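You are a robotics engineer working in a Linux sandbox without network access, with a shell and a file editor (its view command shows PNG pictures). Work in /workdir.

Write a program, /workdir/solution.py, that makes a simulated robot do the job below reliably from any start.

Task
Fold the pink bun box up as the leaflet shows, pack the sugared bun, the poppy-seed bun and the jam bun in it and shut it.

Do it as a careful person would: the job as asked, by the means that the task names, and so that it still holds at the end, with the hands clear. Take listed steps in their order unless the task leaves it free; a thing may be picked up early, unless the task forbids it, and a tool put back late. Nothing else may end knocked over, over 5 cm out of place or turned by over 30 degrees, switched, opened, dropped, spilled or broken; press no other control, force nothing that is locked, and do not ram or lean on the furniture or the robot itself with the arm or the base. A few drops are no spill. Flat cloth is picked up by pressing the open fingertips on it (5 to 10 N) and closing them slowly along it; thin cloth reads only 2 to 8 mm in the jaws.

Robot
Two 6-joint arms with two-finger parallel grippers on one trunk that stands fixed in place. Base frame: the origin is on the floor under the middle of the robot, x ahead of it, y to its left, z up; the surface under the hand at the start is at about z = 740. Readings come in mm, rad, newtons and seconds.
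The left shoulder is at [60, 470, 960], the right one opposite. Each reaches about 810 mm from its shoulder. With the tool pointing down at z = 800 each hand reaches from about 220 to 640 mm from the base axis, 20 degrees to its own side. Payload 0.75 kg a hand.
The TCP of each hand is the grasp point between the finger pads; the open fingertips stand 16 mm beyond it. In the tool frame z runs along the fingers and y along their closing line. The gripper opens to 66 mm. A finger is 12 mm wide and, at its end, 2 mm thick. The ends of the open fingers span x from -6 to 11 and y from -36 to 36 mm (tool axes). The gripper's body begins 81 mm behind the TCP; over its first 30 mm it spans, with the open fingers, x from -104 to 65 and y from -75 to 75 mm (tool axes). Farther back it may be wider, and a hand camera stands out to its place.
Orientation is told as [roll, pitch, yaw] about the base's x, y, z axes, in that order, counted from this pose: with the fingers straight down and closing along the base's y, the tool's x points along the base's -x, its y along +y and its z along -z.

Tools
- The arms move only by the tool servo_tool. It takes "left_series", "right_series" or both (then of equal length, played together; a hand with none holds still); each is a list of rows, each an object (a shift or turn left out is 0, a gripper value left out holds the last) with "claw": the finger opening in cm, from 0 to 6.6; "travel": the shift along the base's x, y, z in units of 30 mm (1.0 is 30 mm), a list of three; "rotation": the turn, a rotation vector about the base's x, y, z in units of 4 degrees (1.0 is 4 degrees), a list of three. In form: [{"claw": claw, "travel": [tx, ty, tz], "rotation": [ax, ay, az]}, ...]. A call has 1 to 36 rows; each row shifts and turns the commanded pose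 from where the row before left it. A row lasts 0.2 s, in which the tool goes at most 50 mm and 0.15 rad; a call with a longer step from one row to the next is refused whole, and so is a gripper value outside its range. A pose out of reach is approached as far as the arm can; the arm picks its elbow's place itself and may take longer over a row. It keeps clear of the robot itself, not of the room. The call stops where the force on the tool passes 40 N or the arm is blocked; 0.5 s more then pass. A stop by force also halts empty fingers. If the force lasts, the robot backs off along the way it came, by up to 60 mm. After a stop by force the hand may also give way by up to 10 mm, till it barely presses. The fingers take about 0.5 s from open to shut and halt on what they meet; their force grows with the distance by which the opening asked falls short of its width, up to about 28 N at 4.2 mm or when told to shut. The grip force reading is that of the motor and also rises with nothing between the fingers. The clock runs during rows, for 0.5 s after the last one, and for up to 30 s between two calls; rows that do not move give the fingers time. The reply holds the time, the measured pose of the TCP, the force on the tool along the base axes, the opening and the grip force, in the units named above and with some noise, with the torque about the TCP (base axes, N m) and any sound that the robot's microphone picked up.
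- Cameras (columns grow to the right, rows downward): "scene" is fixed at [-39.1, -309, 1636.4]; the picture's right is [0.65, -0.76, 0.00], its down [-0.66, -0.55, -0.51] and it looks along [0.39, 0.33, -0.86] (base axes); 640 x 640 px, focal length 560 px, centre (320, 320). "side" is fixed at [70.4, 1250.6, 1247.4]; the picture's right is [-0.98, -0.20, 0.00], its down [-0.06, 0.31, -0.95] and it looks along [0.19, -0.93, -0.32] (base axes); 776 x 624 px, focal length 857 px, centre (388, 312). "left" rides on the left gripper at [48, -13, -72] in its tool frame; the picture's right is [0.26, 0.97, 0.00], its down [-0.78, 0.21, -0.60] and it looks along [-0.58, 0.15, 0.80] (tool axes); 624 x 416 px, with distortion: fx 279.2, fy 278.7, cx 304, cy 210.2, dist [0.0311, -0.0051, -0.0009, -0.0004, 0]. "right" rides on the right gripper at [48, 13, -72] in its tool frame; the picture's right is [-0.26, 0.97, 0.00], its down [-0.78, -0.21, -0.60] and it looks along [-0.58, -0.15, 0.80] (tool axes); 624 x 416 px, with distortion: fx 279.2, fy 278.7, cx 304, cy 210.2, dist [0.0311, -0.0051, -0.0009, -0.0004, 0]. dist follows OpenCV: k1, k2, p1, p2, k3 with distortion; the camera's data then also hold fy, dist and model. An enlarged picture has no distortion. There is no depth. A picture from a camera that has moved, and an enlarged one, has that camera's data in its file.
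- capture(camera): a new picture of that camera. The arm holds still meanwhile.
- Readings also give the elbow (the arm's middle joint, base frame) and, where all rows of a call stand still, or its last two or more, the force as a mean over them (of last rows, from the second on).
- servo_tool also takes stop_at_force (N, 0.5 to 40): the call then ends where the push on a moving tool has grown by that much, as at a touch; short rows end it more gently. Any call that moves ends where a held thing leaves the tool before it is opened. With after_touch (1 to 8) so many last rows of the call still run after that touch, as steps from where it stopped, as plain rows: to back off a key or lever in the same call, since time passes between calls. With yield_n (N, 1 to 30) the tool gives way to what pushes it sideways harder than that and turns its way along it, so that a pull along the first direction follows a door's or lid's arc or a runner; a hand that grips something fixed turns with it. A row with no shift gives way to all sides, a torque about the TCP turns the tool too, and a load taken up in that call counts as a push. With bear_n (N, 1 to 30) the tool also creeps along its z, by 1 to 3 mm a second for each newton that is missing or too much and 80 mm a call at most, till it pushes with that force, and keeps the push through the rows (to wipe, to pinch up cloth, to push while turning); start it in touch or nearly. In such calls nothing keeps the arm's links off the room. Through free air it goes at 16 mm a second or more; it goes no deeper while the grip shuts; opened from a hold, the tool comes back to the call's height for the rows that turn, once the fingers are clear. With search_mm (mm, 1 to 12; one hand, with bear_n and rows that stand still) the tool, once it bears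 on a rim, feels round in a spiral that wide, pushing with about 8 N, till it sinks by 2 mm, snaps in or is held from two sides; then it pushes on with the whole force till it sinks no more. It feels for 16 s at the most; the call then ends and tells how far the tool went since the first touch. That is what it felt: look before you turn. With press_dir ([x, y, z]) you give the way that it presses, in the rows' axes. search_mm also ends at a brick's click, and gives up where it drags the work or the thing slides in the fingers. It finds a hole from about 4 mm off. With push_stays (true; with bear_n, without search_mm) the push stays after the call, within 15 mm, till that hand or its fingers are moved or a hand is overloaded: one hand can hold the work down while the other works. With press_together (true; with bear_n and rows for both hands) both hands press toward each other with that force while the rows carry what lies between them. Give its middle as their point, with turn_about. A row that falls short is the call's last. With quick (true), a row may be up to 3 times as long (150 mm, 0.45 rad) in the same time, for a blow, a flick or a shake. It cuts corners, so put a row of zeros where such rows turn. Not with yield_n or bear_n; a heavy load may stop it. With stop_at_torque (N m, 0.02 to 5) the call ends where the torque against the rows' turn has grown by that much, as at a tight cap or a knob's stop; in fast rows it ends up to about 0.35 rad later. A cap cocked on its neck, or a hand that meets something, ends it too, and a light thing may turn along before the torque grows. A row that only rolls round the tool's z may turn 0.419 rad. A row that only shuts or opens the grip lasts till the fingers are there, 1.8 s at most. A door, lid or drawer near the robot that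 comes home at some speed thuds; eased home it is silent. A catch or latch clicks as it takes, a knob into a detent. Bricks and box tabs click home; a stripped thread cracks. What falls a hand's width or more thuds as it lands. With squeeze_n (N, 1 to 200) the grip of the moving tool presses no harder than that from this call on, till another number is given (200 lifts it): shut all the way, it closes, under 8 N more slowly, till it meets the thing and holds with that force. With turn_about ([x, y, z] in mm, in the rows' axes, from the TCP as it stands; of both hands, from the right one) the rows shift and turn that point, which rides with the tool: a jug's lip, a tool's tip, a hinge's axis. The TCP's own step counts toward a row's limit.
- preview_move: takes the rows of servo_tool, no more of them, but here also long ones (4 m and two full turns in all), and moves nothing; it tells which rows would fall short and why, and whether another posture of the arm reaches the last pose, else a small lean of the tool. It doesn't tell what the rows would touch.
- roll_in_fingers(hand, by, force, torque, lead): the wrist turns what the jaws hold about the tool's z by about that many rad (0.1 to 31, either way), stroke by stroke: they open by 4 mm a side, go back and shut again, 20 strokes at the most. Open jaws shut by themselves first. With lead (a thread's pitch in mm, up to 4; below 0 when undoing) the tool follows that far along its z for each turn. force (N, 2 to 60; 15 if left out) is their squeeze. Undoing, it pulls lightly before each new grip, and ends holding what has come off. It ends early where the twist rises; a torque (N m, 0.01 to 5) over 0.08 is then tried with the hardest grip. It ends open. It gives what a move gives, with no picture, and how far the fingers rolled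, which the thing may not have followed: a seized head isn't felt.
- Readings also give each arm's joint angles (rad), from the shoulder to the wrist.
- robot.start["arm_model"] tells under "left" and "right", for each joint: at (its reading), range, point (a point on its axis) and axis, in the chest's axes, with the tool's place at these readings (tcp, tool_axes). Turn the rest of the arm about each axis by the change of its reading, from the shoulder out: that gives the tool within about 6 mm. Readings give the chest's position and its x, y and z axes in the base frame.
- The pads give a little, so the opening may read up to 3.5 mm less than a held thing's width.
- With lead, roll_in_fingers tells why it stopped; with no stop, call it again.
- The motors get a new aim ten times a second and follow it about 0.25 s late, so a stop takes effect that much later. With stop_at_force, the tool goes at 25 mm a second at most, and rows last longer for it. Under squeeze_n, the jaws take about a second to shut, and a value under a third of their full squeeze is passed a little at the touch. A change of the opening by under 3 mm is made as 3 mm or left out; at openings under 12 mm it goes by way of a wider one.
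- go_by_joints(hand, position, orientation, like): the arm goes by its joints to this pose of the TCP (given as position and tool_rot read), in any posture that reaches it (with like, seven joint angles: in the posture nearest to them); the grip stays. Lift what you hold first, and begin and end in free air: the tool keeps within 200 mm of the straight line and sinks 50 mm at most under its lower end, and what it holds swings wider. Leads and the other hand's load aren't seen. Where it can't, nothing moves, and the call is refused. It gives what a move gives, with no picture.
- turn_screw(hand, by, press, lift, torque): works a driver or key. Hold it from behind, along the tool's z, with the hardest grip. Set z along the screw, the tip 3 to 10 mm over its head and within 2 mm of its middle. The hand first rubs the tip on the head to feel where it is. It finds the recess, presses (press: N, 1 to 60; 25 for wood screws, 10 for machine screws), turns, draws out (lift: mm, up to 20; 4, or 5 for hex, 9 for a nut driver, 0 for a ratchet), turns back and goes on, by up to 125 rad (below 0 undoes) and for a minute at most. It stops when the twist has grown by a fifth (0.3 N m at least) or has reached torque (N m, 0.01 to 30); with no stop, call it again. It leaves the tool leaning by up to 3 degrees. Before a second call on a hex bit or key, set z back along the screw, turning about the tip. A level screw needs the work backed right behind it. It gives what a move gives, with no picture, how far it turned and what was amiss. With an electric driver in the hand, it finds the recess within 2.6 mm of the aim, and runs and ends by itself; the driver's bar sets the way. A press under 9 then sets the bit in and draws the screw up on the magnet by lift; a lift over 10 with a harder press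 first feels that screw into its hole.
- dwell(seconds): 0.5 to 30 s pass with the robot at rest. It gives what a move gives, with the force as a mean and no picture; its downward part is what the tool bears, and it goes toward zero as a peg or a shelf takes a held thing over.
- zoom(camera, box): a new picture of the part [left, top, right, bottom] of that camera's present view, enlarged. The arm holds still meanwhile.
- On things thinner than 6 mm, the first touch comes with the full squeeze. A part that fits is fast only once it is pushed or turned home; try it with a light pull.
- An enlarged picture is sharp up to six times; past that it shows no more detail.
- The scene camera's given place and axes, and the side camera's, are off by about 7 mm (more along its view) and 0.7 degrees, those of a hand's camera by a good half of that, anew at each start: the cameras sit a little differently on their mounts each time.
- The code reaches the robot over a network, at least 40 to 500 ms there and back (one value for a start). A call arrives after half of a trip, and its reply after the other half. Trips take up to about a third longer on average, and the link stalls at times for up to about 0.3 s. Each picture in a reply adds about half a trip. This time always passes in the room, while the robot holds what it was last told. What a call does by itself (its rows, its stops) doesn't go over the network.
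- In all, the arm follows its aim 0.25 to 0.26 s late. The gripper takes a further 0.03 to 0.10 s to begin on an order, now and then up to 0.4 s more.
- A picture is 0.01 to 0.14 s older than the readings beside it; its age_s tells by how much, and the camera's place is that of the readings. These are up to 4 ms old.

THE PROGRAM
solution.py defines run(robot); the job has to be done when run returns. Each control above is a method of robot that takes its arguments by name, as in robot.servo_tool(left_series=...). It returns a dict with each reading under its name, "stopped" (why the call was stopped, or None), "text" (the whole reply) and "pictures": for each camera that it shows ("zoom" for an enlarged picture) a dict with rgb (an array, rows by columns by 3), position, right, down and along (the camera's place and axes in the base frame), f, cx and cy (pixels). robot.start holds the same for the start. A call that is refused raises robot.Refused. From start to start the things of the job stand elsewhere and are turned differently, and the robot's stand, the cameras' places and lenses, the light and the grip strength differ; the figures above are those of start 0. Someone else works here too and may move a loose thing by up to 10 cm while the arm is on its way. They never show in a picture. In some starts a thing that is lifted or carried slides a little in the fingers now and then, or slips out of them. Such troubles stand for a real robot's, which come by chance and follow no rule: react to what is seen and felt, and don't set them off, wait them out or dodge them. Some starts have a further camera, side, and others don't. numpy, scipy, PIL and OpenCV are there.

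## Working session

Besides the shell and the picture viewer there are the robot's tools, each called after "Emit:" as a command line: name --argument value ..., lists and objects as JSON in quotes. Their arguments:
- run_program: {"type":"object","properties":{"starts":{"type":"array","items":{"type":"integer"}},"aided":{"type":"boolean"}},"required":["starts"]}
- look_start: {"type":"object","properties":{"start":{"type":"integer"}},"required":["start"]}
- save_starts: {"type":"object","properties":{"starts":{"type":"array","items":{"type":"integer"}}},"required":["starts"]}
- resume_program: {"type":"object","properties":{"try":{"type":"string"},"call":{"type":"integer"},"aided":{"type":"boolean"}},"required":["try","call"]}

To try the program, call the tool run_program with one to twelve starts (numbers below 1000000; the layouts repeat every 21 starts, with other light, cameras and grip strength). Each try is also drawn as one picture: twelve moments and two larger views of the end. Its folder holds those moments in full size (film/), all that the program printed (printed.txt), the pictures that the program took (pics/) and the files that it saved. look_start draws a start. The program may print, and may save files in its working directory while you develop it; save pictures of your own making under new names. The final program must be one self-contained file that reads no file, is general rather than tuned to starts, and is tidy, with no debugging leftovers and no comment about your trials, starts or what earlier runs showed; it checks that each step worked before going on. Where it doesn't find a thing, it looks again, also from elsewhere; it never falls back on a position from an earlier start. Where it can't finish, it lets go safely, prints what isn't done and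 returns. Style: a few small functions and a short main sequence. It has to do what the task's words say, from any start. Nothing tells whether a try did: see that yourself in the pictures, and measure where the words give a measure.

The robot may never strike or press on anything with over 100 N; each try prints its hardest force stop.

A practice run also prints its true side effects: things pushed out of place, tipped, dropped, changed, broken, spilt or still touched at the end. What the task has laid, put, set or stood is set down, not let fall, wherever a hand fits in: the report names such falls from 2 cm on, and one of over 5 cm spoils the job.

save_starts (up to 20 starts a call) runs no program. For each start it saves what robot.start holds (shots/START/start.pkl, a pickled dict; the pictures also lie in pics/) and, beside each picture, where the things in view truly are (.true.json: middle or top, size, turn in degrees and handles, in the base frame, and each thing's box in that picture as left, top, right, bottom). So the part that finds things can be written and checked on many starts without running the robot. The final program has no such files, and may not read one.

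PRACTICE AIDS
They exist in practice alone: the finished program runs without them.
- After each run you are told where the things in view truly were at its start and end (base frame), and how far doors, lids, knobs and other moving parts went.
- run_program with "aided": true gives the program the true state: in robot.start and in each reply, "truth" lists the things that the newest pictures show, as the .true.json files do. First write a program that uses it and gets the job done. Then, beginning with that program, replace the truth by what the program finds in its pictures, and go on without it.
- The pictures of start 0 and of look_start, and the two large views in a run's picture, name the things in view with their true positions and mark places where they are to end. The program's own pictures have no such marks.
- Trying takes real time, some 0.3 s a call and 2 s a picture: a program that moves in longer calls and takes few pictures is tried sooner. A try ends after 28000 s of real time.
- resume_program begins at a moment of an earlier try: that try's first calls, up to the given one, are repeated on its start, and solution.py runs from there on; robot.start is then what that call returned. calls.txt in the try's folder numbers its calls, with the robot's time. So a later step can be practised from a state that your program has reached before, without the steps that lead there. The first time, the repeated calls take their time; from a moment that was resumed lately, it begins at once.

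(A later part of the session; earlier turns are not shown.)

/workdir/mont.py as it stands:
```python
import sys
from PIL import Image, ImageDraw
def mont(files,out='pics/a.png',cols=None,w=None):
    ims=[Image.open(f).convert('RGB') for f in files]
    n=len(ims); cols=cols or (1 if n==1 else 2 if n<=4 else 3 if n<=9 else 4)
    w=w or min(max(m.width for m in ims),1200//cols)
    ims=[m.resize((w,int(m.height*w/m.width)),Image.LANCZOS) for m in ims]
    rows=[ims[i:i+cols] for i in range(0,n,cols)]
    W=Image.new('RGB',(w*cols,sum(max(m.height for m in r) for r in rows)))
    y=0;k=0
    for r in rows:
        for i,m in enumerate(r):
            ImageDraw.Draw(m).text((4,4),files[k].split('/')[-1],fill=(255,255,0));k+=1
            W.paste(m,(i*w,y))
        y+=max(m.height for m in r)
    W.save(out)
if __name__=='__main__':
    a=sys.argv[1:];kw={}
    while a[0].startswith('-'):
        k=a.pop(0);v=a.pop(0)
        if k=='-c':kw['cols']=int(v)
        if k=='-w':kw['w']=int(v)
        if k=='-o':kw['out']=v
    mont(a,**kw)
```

```bash
cd /workdir; ls; cat mk.sh short.sh last.sh; wc dev/*.py; cat dev/core.py
```

```text
__pycache__
dev
last.sh
mk.sh
mont.py
pics
runs
short.sh
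shots
solution.py
start0
#!/bin/bash
# mk.sh experiment.py [run-folder checkpoint]
cat dev/core.py dev/eye.py dev/rig.py dev/ops.py dev/dbg.py $1 > solution.py
if [ -n "$2" ]; then python3 - "$2" "$3" <<'P'
import sys,base64,glob,re
d=glob.glob(f'runs/{sys.argv[1]}*')[0];b=open(f'{d}/ck_{sys.argv[2]}.pkl','rb').read()
open('solution.py','a').write(f"\nRESUME = {base64.b64encode(b)!r}\n")
print(d,[l for l in open(d+'/log.txt') if l.startswith(f'CHECKPOINT {sys.argv[2]} ')])
P
fi
python3 -m py_compile solution.py
#!/bin/bash
d=$(ls -d runs/* | sort | tail -1); echo $d
sed -E 's/ (lbe|li|rbe|lt|lo|lid|tuck|lw|rw|lfe)\??=-?[0-9]+//g; s/\.0([],])/\1/g; s/ +/ /g' $d/log.txt | grep -v 'look\|KEY' | cut -c1-${W:-200}
ls $d/v*.png >/dev/null 2>&1 && python3 mont.py "$@" $d/v*.png
#!/bin/bash
d=$(ls -d runs/* | sort | tail -1); echo $d; sed 's/, 741.0//; s/ t0 / /' $d/log.txt | cut -c1-${W:-230}; tail -n 12 $d/printed.txt | cut -c1-300
ls $d/v*.png >/dev/null 2>&1 && python3 mont.py "$@" $d/v*.png
   285   1587  12721 dev/core.py
    21     51   1228 dev/d1.py
     8     19    429 dev/d2.py
   110    798   6347 dev/dbg.py
     9     24    681 dev/e1.py
    29    287   2010 dev/e10.py
    18     41    903 dev/e2.py
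    22     50   1243 dev/e3.py
    29     89   1585 dev/e4.py
    32     78   2055 dev/e5.py
    29    213   1750 dev/e6.py
    12     39    640 dev/e7.py
    40    390   3043 dev/e8.py
    20    199   1498 dev/e9.py
   324   2210  17278 dev/eye.py
    71    741   4657 dev/geo.py
    16     30    942 dev/kin0.py
    97    330   4848 dev/lib0.py
     3      9    187 dev/off.py
   183   1129   8626 dev/ops.py
   118    590   5286 dev/rig.py
    17     86    785 dev/s1.py
    21    116    983 dev/s2.py
    29    226   1712 dev/s3.py
    12     64    569 dev/s4.py
    44    192   1643 dev/s5.py
    37    271   2153 dev/s6.py
    36    337   2209 dev/s7.py
    18     36   1078 dev/t1.py
    21     78   1525 dev/t2.py
    27     82   1715 dev/t3.py
    45     95   2829 dev/t4.py
    17     33    918 dev/t5.py
    16     51    893 dev/t6.py
    26     77   1690 dev/t7.py
     7     22    502 dev/t8.py
    72    133   4818 dev/vis0.py
   104    712   5119 dev/x0.py
  2025  11515 109098 total
import cv2
import numpy as np
from scipy.ndimage import map_coordinates
from scipy.optimize import least_squares
from scipy.spatial.transform import Rotation

# Lengths are in mm, forces in N; angles are in degrees except for joints and rotation vectors.

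TABLE = 740.0
UP = np.array([0.0, 0.0, 1.0])
DOWNWARD = np.diag([-1.0, 1.0, -1.0])


class Trouble(Exception):
    """A step cannot be done or did not work."""


def vec(*values):
    return np.array(values, float)


def unit(v):
    return v / (np.linalg.norm(v, axis=-1, keepdims=True) + 1e-12)


def rotation(v):
    return cv2.Rodrigues(np.asarray(v, float))[0]


def rotvec(R):
    return Rotation.from_matrix(R).as_rotvec()


def about(axis, degrees):
    return rotation(axis * np.radians(degrees))


def sind(degrees):
    return np.sin(np.radians(degrees))


def cosd(degrees):
    return np.cos(np.radians(degrees))


def between(a, b, degrees):
    """The direction that lies so many degrees from a toward b, the two being square to each other."""
    return a * cosd(degrees) + b * sind(degrees)


def aim(fingers, bulk):
    """The tool's axes for fingers that point one way, with the hand's bulky side toward another."""
    z = unit(fingers)
    x = unit(z * (bulk @ z) - bulk)
    return np.array([x, np.cross(z, x), z]).T


# ---------------------------------------------------------------- arms

LINKS = np.array([[0, 0, 0], [59.55, 0, 299.7], [0, 0, 200], [0, 0, 100], [0, 0, 104.7], [0, 0, 95]])
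JOINT_LOW = vec(-3.0, -1.78, 0.1, -3.0, -1.8, -3.0)
JOINT_HIGH = vec(3.0, 1.2, 3.05, 3.0, 2.15, 3.0)
RELAXED = vec(0, 0, 1.5, 0, 1.5, 0)
STIFFNESS = vec(65, 280, 250, 50, 75, 25)
TIP_X, TIP_Z = 3.8, 15.0


class Pose:
    """Where the point between the fingertips is to be, with the opening and the push to exert."""

    def __init__(self, tip, R, claw=None, push=(0, 0, 0)):
        self.tip, self.R, self.claw, self.push = np.array(tip, float), R, claw, np.array(push, float)

    def moved(self, shift=(0, 0, 0), claw=None, push=(0, 0, 0)):
        return Pose(self.tip + shift, self.R, self.claw if claw is None else claw, push)

    def drawn_back(self, distance):
        return self.moved(-self.R[:, 2] * distance)

    def toward(self, other, part):
        R = rotation(rotvec(other.R @ self.R.T) * part) @ self.R
        return Pose(self.tip + (other.tip - self.tip) * part, R, self.claw + (other.claw - self.claw) * part,
                    self.push + (other.push - self.push) * part)


class Arm:
    """Kinematics of one arm, the errors of its readings, and the give of its joints."""

    def __init__(self, name, reply):
        self.name, self.side = name, 1 if name == 'left' else -1
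        self.shoulder = vec(60, 470 * self.side, 960.2)
        self.axes = np.array([[0, 0, -1], [0, 1, 0], [0, 1, 0], [0, 0, -1], [0, 1, 0], [0, 0, -1]], float)
        self.axes[:, 2] *= self.side
        self.error = np.zeros((3, 6))
        self.bias = np.zeros(6)
        self.read(reply)
        self.aim = self.forward(self.q + self.sag(self.q))[:2]
        self.goal = self.pose()

    def read(self, reply):
        R = Rotation.from_euler('xyz', reply[self.name + '_tool_rot']).as_matrix() @ DOWNWARD
        self.reading = np.array(reply[self.name + '_position']), R
        joints = np.delete(reply[self.name + '_joint angles'], 2)
        p, Q, J = self.forward(joints)[:3]
        miss = np.r_[(self.reading[0] - p) / 1000, rotvec(R @ Q.T) * 0.1]
        J = J * vec(1, 1, 1, 0.1, 0.1, 0.1)[:, None]
        self.q = joints + np.linalg.solve(J.T @ J + 0.01 * np.eye(6), J.T @ miss)
        self.width = reply[self.name + '_width']
        self.force = np.array(reply.get(self.name + '_mean force', reply[self.name + '_wrist_force']))

    def forward(self, q):
        p, R, points, axes = self.shoulder, np.eye(3), [], []
        for axis, angle, link in zip(self.axes, q, LINKS):
            points.append(p)
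            axes.append(R @ axis)
            R = R @ rotation(axis * angle)
            p = p + R @ link
        points, axes = np.array(points), np.array(axes)
        return p, R, np.vstack([np.cross(axes, p - points).T / 1000, axes.T]), points

    def inverse(self, p, R, near):
        wrist = p - R[:, 2] * (LINKS[4, 2] + LINKS[5, 2]) - self.shoulder
        far, upper, fore = np.linalg.norm(wrist), np.linalg.norm(LINKS[1]), LINKS[2, 2] + LINKS[3, 2]
        if not 100 < far < upper + fore - 1:
            raise Trouble(f'a pose is out of the {self.name} arm\'s reach')
        heading, slope = np.arctan2(wrist[1], wrist[0]), np.arctan2(np.hypot(*wrist[:2]), wrist[2])
        lift = slope - np.arccos((upper ** 2 + far ** 2 - fore ** 2) / (2 * upper * far))
        lift -= np.arctan2(LINKS[1, 0], LINKS[1, 2])
        dip = slope + np.arccos((fore ** 2 + far ** 2 - upper ** 2) / (2 * fore * far))
        M = (rotation([0, 0, heading]) @ rotation([0, dip, 0])).T @ R
        a, b, c = np.arctan2(M[1, 2], M[0, 2]), np.arccos(np.clip(M[2, 2], -1, 1)), np.arctan2(M[2, 1], -M[2, 0])
        options = np.array([[heading, lift, dip - lift, a, b, c], [heading, lift, dip - lift, a + np.pi, -b, c + np.pi]])
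        options[:, [0, 3, 5]] *= -self.side
        options = near + (options - near + np.pi) % (2 * np.pi) - np.pi
        return options[np.argmin(np.abs(options - near).sum(1))]

    def weight(self, q):
        """Torque of the links' weight about each joint, in N m."""
        p, R, J, points = self.forward(q)
        centres = [(points[1] + points[2]) / 2, (points[2] + points[4]) / 2, points[4] * 0.45 + p * 0.55 - R[:, 0] * 12]
        torque = np.zeros(6)
        for centre, newtons, last in zip(centres, (7.8, 7.8, 8.8), (2, 3, 6)):
            torque[:last] += (np.cross(centre - points, -UP) * J[3:].T).sum(1)[:last] * newtons / 1000
        return torque

    def sag(self, q):
        return self.bias - self.weight(q) * vec(0, 2.1, 3.0, 8, 10, 0) / 1000

    def friction(self, q):
        return (vec(3.5, 3.5, 3.5, 3, 2.5, 5) + np.abs(self.weight(q)) * vec(0, 1.25, 1.6, 0, 0, 0)) / 1000

    def correction(self, q, error=None):
        """Shift and turn from the tool's pose as read to its true one."""
        error = self.error if error is None else error
        p, _, J, _ = self.forward(q)
        twist = J @ error[0] + np.r_[error[1, 3:] + np.cross(error[1, :3], p - self.shoulder) / 1000, error[1, :3]]
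        return twist[:3], rotation(twist[3:] / 1000)

    def pose(self):
        shift, turn = self.correction(self.q)
        R = turn @ self.reading[1]
        return Pose(self.reading[0] + shift + R @ vec(TIP_X, 0, TIP_Z), R, self.width)

    def joints_for(self, pose, near):
        tcp = pose.tip - pose.R @ vec(TIP_X, 0, TIP_Z)
        q = near
        for _ in range(2):
            shift, turn = self.correction(q)
            q = self.inverse(tcp - shift, turn.T @ pose.R, near)
        if (q < JOINT_LOW).any() or (q > JOINT_HIGH).any():
            raise Trouble(f'a pose is beyond the {self.name} arm\'s joints')
        return q

    def reaches(self, poses, spare=8):
        """Whether the arm can follow the poses, with a little to spare."""
        q = RELAXED
        try:
            for pose in poses:
                q = self.joints_for(pose.moved(unit(pose.tip - self.shoulder) * spare), q)
        except Trouble:
            return False
        return True

    def rows(self, poses):
        """Servo rows through the poses, led ahead by what friction, weight and the push take away."""
        rows, q, lead = [], self.q, np.zeros(6)
        for pose in poses + [poses[-1], None]:
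            if pose is None:
                pose, lead = poses[-1], lead * 0
            ahead = self.joints_for(pose, q)
            lead = np.where(np.abs(ahead - q) > 4e-4, np.sign(ahead - q), lead)
            q = ahead
            load = self.forward(q)[2][:3].T @ pose.push / STIFFNESS
            p, R = self.forward(q + lead * self.friction(q) + self.sag(q) + load)[:2]
            rows.append((p, R, pose.claw))
        self.goal, self.goal_q = poses[-1], q
        return rows


class Hands:
    """Moves both arms along paths of poses."""

    def __init__(self, robot):
        self.robot = robot
        self.arms = {name: Arm(name, robot.start) for name in ('left', 'right')}
        self.heard = ''

    def take(self, reply):
        for arm in self.arms.values():
            arm.read(reply)
        self.heard += ' '.join(line for line in reply['text'].lower().split('\n') if 'click' in line)
        return reply

    def place(self, name, pose):
        """Go by the joints, which also makes the commanded pose known."""
        arm = self.arms[name]
        q = arm.joints_for(pose, RELAXED)
        p, R = arm.forward(q + arm.sag(q))[:2]
        angles = Rotation.from_matrix(R @ DOWNWARD).as_euler('xyz')
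        self.take(self.robot.go_by_joints(hand=name, position=p.tolist(), orientation=angles.tolist(),
                                          like=np.insert(q, 2, 0).tolist()))
        arm.aim, arm.goal = (p, R), pose.moved(claw=arm.goal.claw)

    def sample(self, paths, step, turn):
        """Cut paths with equally many poses into steps that both hands take together."""
        last = {name: self.arms[name].goal for name in paths}
        steps = {name: [] for name in paths}
        for i in range(max(map(len, paths.values()))):
            ahead = {name: path[min(i, len(path) - 1)] for name, path in paths.items()}
            count = 1
            for name, pose in ahead.items():
                pose = ahead[name] = pose.moved(claw=last[name].claw if pose.claw is None else None, push=pose.push)
                count = max(count, np.linalg.norm(pose.tip - last[name].tip) / step,
                            np.degrees(np.linalg.norm(rotvec(pose.R @ last[name].R.T))) / turn,
                            abs(pose.claw - last[name].claw) / 22, np.linalg.norm(pose.push - last[name].push) / 5)
            count = int(np.ceil(count - 1e-6))
            for name, pose in ahead.items():
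                steps[name] += [last[name].toward(pose, (k + 1) / count) for k in range(count)]
            last = ahead
        return steps

    def move(self, paths, step=25, turn=6, **options):
        """Follow the paths, given by hand as a pose or a list of poses. Tells why it was stopped, if it was."""
        paths = {name: path if isinstance(path, list) else [path] for name, path in paths.items()}
        aims = {name: self.arms[name].rows(poses) for name, poses in self.sample(paths, step, turn).items()}
        series = {name + '_series': [] for name in aims}
        for row in zip(*aims.values()):
            shifts = [(p - self.arms[name].aim[0], rotvec(R @ self.arms[name].aim[1].T))
                      for name, (p, R, _) in zip(aims, row)]
            parts = int(max(max(np.linalg.norm(d) / 49, np.linalg.norm(w) / 0.147) for d, w in shifts)) + 1
            for name, (p, R, claw), (d, w) in zip(aims, row, shifts):
                series[name + '_series'] += [{'travel': (d / 30 / parts).tolist(), 'claw': float(np.clip(claw / 10, 0, 6.6)),
                                              'rotation': (np.degrees(w) / 4 / parts).tolist()}] * parts
                self.arms[name].aim = p, R
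        for i in range(0, len(next(iter(series.values()))), 36):
            reply = self.take(self.robot.servo_tool(**{key: rows[i:i + 36] for key, rows in series.items()}, **options))
            if 'out of reach' in reply['text']:
                raise Trouble('an arm cannot go where it has to')
            if reply['stopped']:
                for name in aims:
                    arm = self.arms[name]
                    arm.aim, arm.goal = arm.forward(arm.q + arm.sag(arm.q))[:2], arm.pose().moved(claw=arm.goal.claw)
                return reply['stopped']
        return None

    def grip(self, name, claw, squeeze=200):
        self.take(self.robot.servo_tool(**{name + '_series': [{'claw': claw / 10}]}, squeeze_n=squeeze))
        self.arms[name].goal.claw = claw

    def wait(self, seconds):
        self.take(self.robot.dwell(seconds=seconds))

    def settle(self, paths, within=1.0, **options):
        """Move through free air, then creep up on the last poses until the readings agree."""
        stopped = self.move(paths, **options)
        for _ in range(4):
            off = {name: self.arms[name].goal for name in paths
                   if np.linalg.norm(self.arms[name].pose().tip - self.arms[name].goal.tip) > within}
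            if stopped or not off:
                break
            for name in off:
                arm = self.arms[name]
                arm.bias += np.clip(arm.goal_q - arm.q, -0.01, 0.01) * 0.35
            stopped = self.move(off)
        return stopped
```

```bash
cd /workdir; cat dev/eye.py
```

```text
# ---------------------------------------------------------------- the box

# The blank's own frame: u runs from the front wall to the lid, v to the left.
# Each panel: parent, a point of its crease, the way it extends from there, and its outline (for v >= 0).
MIDDLE_PANELS = {
    'base': (None, (0, 0), (1, 0), [(53.5, 0), (53.5, 105.7), (-53.5, 105.7), (-53.5, 0)]),
    'front': ('base', (-53.5, 0), (-1, 0), [(-53.5, 0), (-53.5, 103.5), (-114.7, 103.5), (-114.7, 10.6), (-111, 9.9),
                                            (-107.3, 7.5), (-104.9, 4), (-104.1, 0)]),
    'back': ('base', (53.5, 0), (1, 0), [(115.4, 0), (115.4, 103.5), (53.5, 103.5), (53.5, 0)]),
    'lid': ('back', (115.4, 0), (1, 0), [(220, 0), (220, 98), (115.4, 98), (115.4, 0)]),
    'tuck': ('lid', (220, 0), (1, 0), [(276, 0), (276, 73), (274.4, 80.5), (269.5, 87), (262.5, 91.3), (255, 93),
                                       (220, 93), (220, 0)]),
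}
SIDE_PANELS = {
    'wing': ('lid', 98, [(215, 98), (195.5, 150.6), (162.3, 150.6), (149, 142.6), (137.5, 133.5), (128.2, 123.5),
                         (121.8, 113.5), (118.9, 106), (117, 98)]),
    'back ear': ('back', 103.5, [(113.4, 103.5), (112, 126.5), (97.5, 151.8), (61, 151.8), (55.3, 148.5), (55.3, 103.5)]),
    'front ear': ('front', 103.5, [(-55.3, 103.5), (-55.3, 148.5), (-61, 151.8), (-97.5, 151.8), (-112, 126.5),
                                   (-113.4, 103.5)]),
    'outer': ('base', 105.7, [(53.8, 105.7), (53.8, 167.8), (-53.8, 167.8), (-53.8, 105.7)]),
    'top': ('outer', 167.8, [(51, 167.8), (51, 172.9), (-51, 172.9), (-51, 167.8)]),
    'inner': ('top', 172.9, [(50.8, 172.9), (48, 231), (38, 231), (36.5, 232.8), (20, 232.8), (18, 231), (-18, 231),
                             (-20, 232.8), (-36.5, 232.8), (-38, 231), (-48, 231), (-50.8, 172.9)]),
}
SIDES = {'left': 1, 'right': -1}
CARD = 1.8


def panel_table():
    panels = {name: (parent, vec(*at, 0), vec(*out, 0), np.array(half + [(u, -v) for u, v in half[-2:0:-1]], float))
              for name, (parent, at, out, half) in MIDDLE_PANELS.items()}
    for side, s in SIDES.items():
        for name, (parent, v, outline) in SIDE_PANELS.items():
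            parent = parent if parent in MIDDLE_PANELS else f'{side} {parent}'
            panels[f'{side} {name}'] = parent, vec(0, v * s, 0), vec(0, s, 0), (np.array(outline) * [1, s])[::s]
    return panels


PANELS = panel_table()
NAMES = list(PANELS)
CREASES = NAMES[1:]


def outline_samples(spacing=4.0):
    """Points along all panels' outlines: their panel, place and outward direction."""
    samples = []
    for index, (_, _, _, outline) in enumerate(PANELS.values()):
        for a, b in zip(outline, np.roll(outline, -1, 0)):
            count = max(1, int(np.linalg.norm(b - a) / spacing))
            out = unit(vec(b[1] - a[1], a[0] - b[0], 0))
            samples += [(index, np.r_[a + (b - a) * (k + 0.5) / count, 0], out) for k in range(count)]
    return [np.array(column) for column in zip(*samples)]


def panel_masks():
    masks = np.zeros((len(PANELS), 600, 600), np.uint8)
    for mask, (_, _, _, outline) in zip(masks, PANELS.values()):
        cv2.fillPoly(mask, [np.round((outline + 300) * 8).astype(np.int32)], 1, shift=3)
    return masks.astype(bool)


EDGE_PANEL, EDGE_POINT, EDGE_OUT = outline_samples()
MASKS = panel_masks()


class Box:
    """The box at a place (x, y, heading) with its creases folded by the given angles."""

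    def __init__(self, place, angles):
        self.place, self.angles = np.array(place, float), dict(angles)
        self.R, self.origin = about(UP, place[2]), vec(place[0], place[1], TABLE)
        self.u, self.v = self.R[:, 0], self.R[:, 1]
        frames = {'base': (self.R, self.origin + UP * CARD / 2)}
        for name in CREASES:
            parent, at, out, _ = PANELS[name]
            turn, (R, p) = rotation(vec(out[1], -out[0], 0) * np.radians(self.angles[name])), frames[parent]
            frames[name] = R @ turn, p + R @ (at - turn @ at)
        self.turns, self.shifts = (np.array(column) for column in zip(*frames.values()))

    def at(self, u, v, height=0.0):
        return self.origin + self.R @ vec(u, v, height)

    def on(self, panel, u, v, off=0.0):
        index = NAMES.index(panel)
        return self.shifts[index] + self.turns[index] @ vec(u, v, off)

    def folded(self, angles):
        return Box(self.place, {**self.angles, **angles})

    def points(self, panels, flat):
        return np.einsum('nij,nj->ni', self.turns[panels], flat) + self.shifts[panels]

    def hits(self, eye, rays):
        """The nearest panel that each ray meets, or -1."""
        eyes, rays = np.einsum('kji,kj->ki', self.turns, eye - self.shifts), rays @ self.turns
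        far = -eyes[:, None, 2] / np.where(np.abs(rays[..., 2]) > 1e-9, rays[..., 2], 1e-9)
        cell = np.clip(eyes[:, None, :2] + rays[..., :2] * far[..., None] + 300.5, 0, 599).astype(int)
        far = np.where(MASKS[np.arange(len(PANELS))[:, None], cell[..., 1], cell[..., 0]] & (far > 0), far, np.inf)
        return np.where(np.isfinite(far.min(0)), far.argmin(0), -1)


# ---------------------------------------------------------------- seeing

class Picture:
    """A picture with its lens, the camera's place as told, and maps of what is pink and what is the robot."""

    def __init__(self, data, camera, arm=None):
        self.camera, self.rgb = camera, data['rgb']
        self.f, self.centre = vec(data['f'], data.get('fy', data['f'])), vec(data['cx'], data['cy'])
        self.dist = np.array(data.get('dist', [0] * 5), float)
        U, _, V = np.linalg.svd(np.array([data['right'], data['down'], data['along']]).T)
        self.told = np.array(data['position'], float), U @ V
        self.q, self.reading = (arm.q, arm.reading) if arm else (None, None)
        self.colour = cv2.GaussianBlur(self.rgb.astype(np.float32), (0, 0), 0.7)
        self.grey = self.colour.mean(2)
        self.pink = (self.colour[..., 0] - self.colour[..., 1]) / (self.grey + 15)
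        dark = ((self.grey < 58) & (self.pink < 0.2)).astype(np.uint8)
        self.dark = cv2.dilate(cv2.morphologyEx(dark, cv2.MORPH_OPEN, np.ones((4, 4))), np.ones((3, 3)))

    def project(self, points, view):
        d = (points - view[0]) @ view[1]
        x, y = np.moveaxis(d[..., :2] / np.maximum(d[..., 2:], 10), -1, 0)
        k1, k2, p1, p2, _ = self.dist
        r = np.minimum(x * x + y * y, 3)
        gain = 1 + k1 * r + k2 * r * r
        return self.centre + self.f * np.stack([x * gain + 2 * p1 * x * y + p2 * (r + 2 * x * x),
                                                y * gain + p1 * (r + 2 * y * y) + 2 * p2 * x * y], -1)

    def rays(self, pixels, view):
        K = np.array([[self.f[0], 0, self.centre[0]], [0, self.f[1], self.centre[1]], [0, 0, 1]])
        flat = cv2.undistortPoints(np.asarray(pixels, float).reshape(-1, 1, 2), K, self.dist)[:, 0]
        return unit(np.c_[flat, np.ones(len(flat))] @ view[1].T)

    def across(self, points, along, outward, view):
        """Where edge points show, and the outward normals of their edges in the picture."""
        pixels = self.project(points, view)
        normals = unit(self.project(points + along, view) - pixels)[:, ::-1] * [1, -1]
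        return pixels, normals * np.sign(((self.project(points + outward, view) - pixels) * normals).sum(1))[:, None]

    def steps(self, image, pixels, normals, span):
        """How much the image falls at each half pixel along the normals, and where the robot is in the way."""
        offsets = np.arange(-span - 3, span + 3.01, 0.5)
        where = np.moveaxis((pixels[:, None] + normals[:, None] * offsets[:, None])[..., ::-1], -1, 0)
        kernel = -np.exp(-(np.arange(-6, 7) / 3) ** 2 / 2) * np.arange(-6, 7)
        fall = cv2.filter2D(map_coordinates(image, where, order=1, mode='nearest'), -1, kernel[None] / kernel[:6].sum())
        hidden = cv2.dilate(map_coordinates(self.dark, where, order=0, cval=1), np.ones((1, 13)))
        return offsets[6:-6], fall[:, 6:-6], hidden[:, 6:-6] > 0


def strongest(offsets, strength):
    """The offset and height of each row's peak, the nearer ones preferred."""
    best = np.clip(np.argmax(strength * (1 - 0.5 * (offsets / offsets[-1]) ** 2), 1), 1, len(offsets) - 2)
    a, b, c = (strength[np.arange(len(best)), best + k] for k in (-1, 0, 1))
    return offsets[best] + 0.25 * np.clip((a - c) / np.minimum(a - 2 * b + c, -1e-6), -2, 2), b


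def finger_edges(width):
    """Points on the edges of the two fingers in the tool's frame, with directions along and out of them."""
    edges = []
    for s in (1, -1):
        inner, outer = vec(-1.07, s * width / 2, 16), vec(8.7, s * (width / 2 + 2.3), 16)
        edges += [(inner + vec(k, 0, 0), vec(1, 0, 0), vec(0, -s, 1)) for k in np.linspace(1.5, 8.3, 5)]
        for start, along, out in ((inner, vec(-0.359, s * 0.098, -1), vec(-1, -s, 0)),
                                  (outer, vec(0.201, s * 0.43, -1), vec(1, s * 0.3, 0))):
            edges += [(start + along * k, along, out) for k in np.linspace(2, 30, 10)]
    return [np.array(column) for column in zip(*edges)]


# One estimate holds the errors of both arms and the scene camera, the present picture's own error, and the box.
ERRORS = {'left': slice(0, 18), 'right': slice(18, 36), 'scene': slice(36, 42)}
SHAKE, PLACE, FOLDS = slice(42, 48), slice(48, 51), slice(51, 67)
ARM_DOUBT = [25] * 6 + [8, 8, 8, 4, 4, 4] + [5, 5, 5, 4, 4, 4]


class Eyes:
    """Keeps the estimate up to date from the edges seen in pictures."""

    def __init__(self, hands):
        self.hands, self.robot = hands, hands.robot
        self.x = np.zeros(67)
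        self.P = np.diag(vec(*ARM_DOUBT, *ARM_DOUBT, 12, 12, 12, 8, 8, 12, *[1] * 6, 10, 10, 3, *[0.3] * 16) ** 2)

    @property
    def box(self):
        return self.box_of(self.x)

    @staticmethod
    def box_of(x):
        return Box(x[PLACE], zip(CREASES, x[FOLDS]))

    def forget(self, part, doubt, value=None):
        self.P[part, :] = self.P[:, part] = 0
        index = np.arange(len(self.x))[part]
        self.P[index, index] = np.square(doubt)
        if value is not None:
            self.x[part] = value

    def expect(self, crease, angle, doubt):
        self.forget(FOLDS.start + CREASES.index(crease), doubt, angle)

    def loosen(self, shift, turn):
        self.P[PLACE, PLACE] += np.diag(vec(shift, shift, turn) ** 2)

    def shoot(self, camera):
        return Picture(self.robot.capture(camera=camera)['pictures'][camera], camera, self.hands.arms.get(camera))

    def view(self, picture, x=None, mount_only=False):
        """The true place and axes of the picture's camera."""
        x = self.x if x is None else x
        error, (p, R) = x[ERRORS[picture.camera]].reshape(-1, 6), picture.told
        own = error[-1] + (0 if mount_only else x[SHAKE])
        p, R = p + R @ own[3:], R @ rotation(own[:3] / 1000)
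        if picture.q is None or mount_only:
            return p, R
        shift, turn = self.hands.arms[picture.camera].correction(picture.q, error)
        return picture.reading[0] + shift + turn @ (p - picture.reading[0]), turn @ R

    def fit(self, match, free, spans):
        """Bring the estimate into line with matched edges. Gives it, its covariance and the remaining misses."""
        x, free = self.x.copy(), np.concatenate([np.arange(len(self.x))[part] for part in free])
        for span in spans:
            misses = match(x, span)
            miss, J = misses(x), []
            for i in free:
                J.append((misses(x + 0.1 * (np.arange(len(x)) == i)) - miss) / 0.1)
            J, noise = np.array(J).T, 0.6 + span / 4
            target, step = J @ (x - self.x)[free] - miss, (x - self.x)[free]
            for _ in range(6):
                weight = 1 / (noise ** 2 + (target - J @ step) ** 2 * 2) / 2
                H = J.T @ (J * weight[:, None])
                gain = self.P[:, free] @ np.linalg.inv(np.eye(len(free)) + H @ self.P[np.ix_(free, free)])
                x = self.x + gain @ (J.T @ (weight * target))
                step = (x - self.x)[free]
        P = self.P - gain @ H @ self.P[free]
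        return x, (P + P.T) / 2, target - J @ step

    def adopt(self, x, P):
        self.x, self.P = x, P
        for name, arm in self.hands.arms.items():
            arm.error = x[ERRORS[name]].reshape(3, 6)

    def find_fingers(self, picture, width):
        """The outline of the fingers tells how the camera sits on the hand."""
        p, R = picture.reading
        points, along, out = (column @ R.T for column in finger_edges(width))

        def match(x, span):
            pixels, normals = picture.across(points + p, along, out, self.view(picture, x, True))
            offsets, fall, _ = picture.steps(np.minimum(picture.grey, 150), pixels, normals, span)
            found, height = strongest(offsets, -fall)
            seen, targets = height > 8, pixels + normals * found[:, None]
            return lambda y: ((picture.project(points + p, self.view(picture, y, True)) - targets) * normals).sum(1)[seen]

        mount = ERRORS[picture.camera].stop
        x, P, miss = self.fit(match, [slice(mount - 6, mount)], (30, 20, 10, 5, 3, 3))
        if (np.abs(miss) < 1).sum() < 30:
            return False
        self.adopt(x, P)
        return True

    def outline(self, picture, x):
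        """The box's edge points that stand against the background, on whichever face lies outermost."""
        box, view = self.box_of(x), self.view(picture, x)
        turns = box.turns[EDGE_PANEL]
        points, out = box.points(EDGE_PANEL, EDGE_POINT), np.einsum('nij,nj->ni', turns, EDGE_OUT)
        pixels, normals = picture.across(points, np.cross(turns[..., 2], out), out, view)
        face = np.sign(((picture.project(points + turns[..., 2], view) - pixels) * normals).sum(1))
        keep = np.flatnonzero(((pixels > 0) & (pixels < picture.grey.shape[::-1])).all(1) & ((points - view[0]) @ view[1][:, 2] > 30))
        if len(keep):
            margin = (1.5 + 1.5 * picture.f[0] / np.linalg.norm(points - view[0], axis=1))[keep, None] * normals[keep]
            inside, beyond = (box.hits(view[0], picture.rays(pixels[keep] + k * margin, view)) for k in (-1, 1))
            keep = keep[(inside == EDGE_PANEL[keep]) & (beyond < 0)]
        flat = EDGE_POINT[keep] + face[keep, None] * UP * CARD / 2
        return EDGE_PANEL[keep], flat, picture.project(box.points(EDGE_PANEL[keep], flat), view), normals[keep]

    def track(self, picture, spans=(24, 16, 10, 6, 3, 3)):
        """Fit the box's outline. Tells whether enough of it was found where it should be."""
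        self.forget(SHAKE, vec(1.5, 1.5, 1.5, 0.4, 0.4, 0.4), 0)
        self.shown = 0

        def match(x, span):
            panels, flat, pixels, normals = self.outline(picture, x)
            if not len(panels):
                return lambda y: np.zeros(1)
            offsets, fall, hidden = picture.steps(picture.pink, pixels, normals, span)
            found, height = strongest(offsets, fall * ~hidden)
            free = ~hidden[:, len(offsets) // 2]
            seen, self.shown = free & (height > 0.08), free.sum()
            panels, flat, targets, normals = panels[seen], flat[seen], (pixels + normals * found[:, None])[seen], normals[seen]
            return lambda y: ((picture.project(self.box_of(y).points(panels, flat), self.view(picture, y)) - targets) * normals).sum(1)

        x, P, miss = self.fit(match, [ERRORS[picture.camera], SHAKE, PLACE, FOLDS], spans)
        self.good = (np.abs(miss) < 1.5).sum()
        if self.good < max(30, 0.6 * self.shown):
            return False
        self.adopt(x, P)
        return True

    def search(self, pictures, reach, turn):
        """Try the box, folded as it is, at all places within reach of the estimate, and keep the best."""
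        box, probes = self.box, []
        for picture in pictures:
            view = self.view(picture)
            points = np.vstack([box.points(EDGE_PANEL, EDGE_POINT + EDGE_OUT * k)[::7] for k in (-14, 14)])
            points = points[points[:, 2] > TABLE - 2]
            pink = np.where(picture.dark, 0, np.where(picture.pink > 0.13, 1, -1))
            expected = np.where(box.hits(view[0], points - view[0]) >= 0, 1, -1)
            probes.append((picture, view, (points - box.origin) @ box.R, expected, np.pad(pink, 1)))
        best = box.place
        for reach, step, turn, notch in ((reach, 16, turn, 8), (16, 4, 8, 2)):
            shifts = np.mgrid[-reach:reach + 1:step, -reach:reach + 1:step, 0:1].reshape(3, -1).T + vec(*best[:2], TABLE)
            scores = {}
            for heading in best[2] + np.arange(-turn, turn + 1, notch):
                score = 0
                for picture, view, points, expected, pink in probes:
                    pixels = picture.project(shifts[:, None] + points @ about(UP, heading).T, view)
                    cell = np.clip(pixels + 1.5, 0, vec(*pink.shape[::-1]) - 1).astype(int)
                    seen = pink[cell[..., 1], cell[..., 0]]
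                    score = score + (seen + 0.5 * np.abs(seen)) @ expected
                scores[(*shifts[score.argmax(), :2], heading)] = score.max()
            best = vec(*max(scores, key=scores.get))
        self.forget(PLACE, vec(12, 12, 4), best)
```

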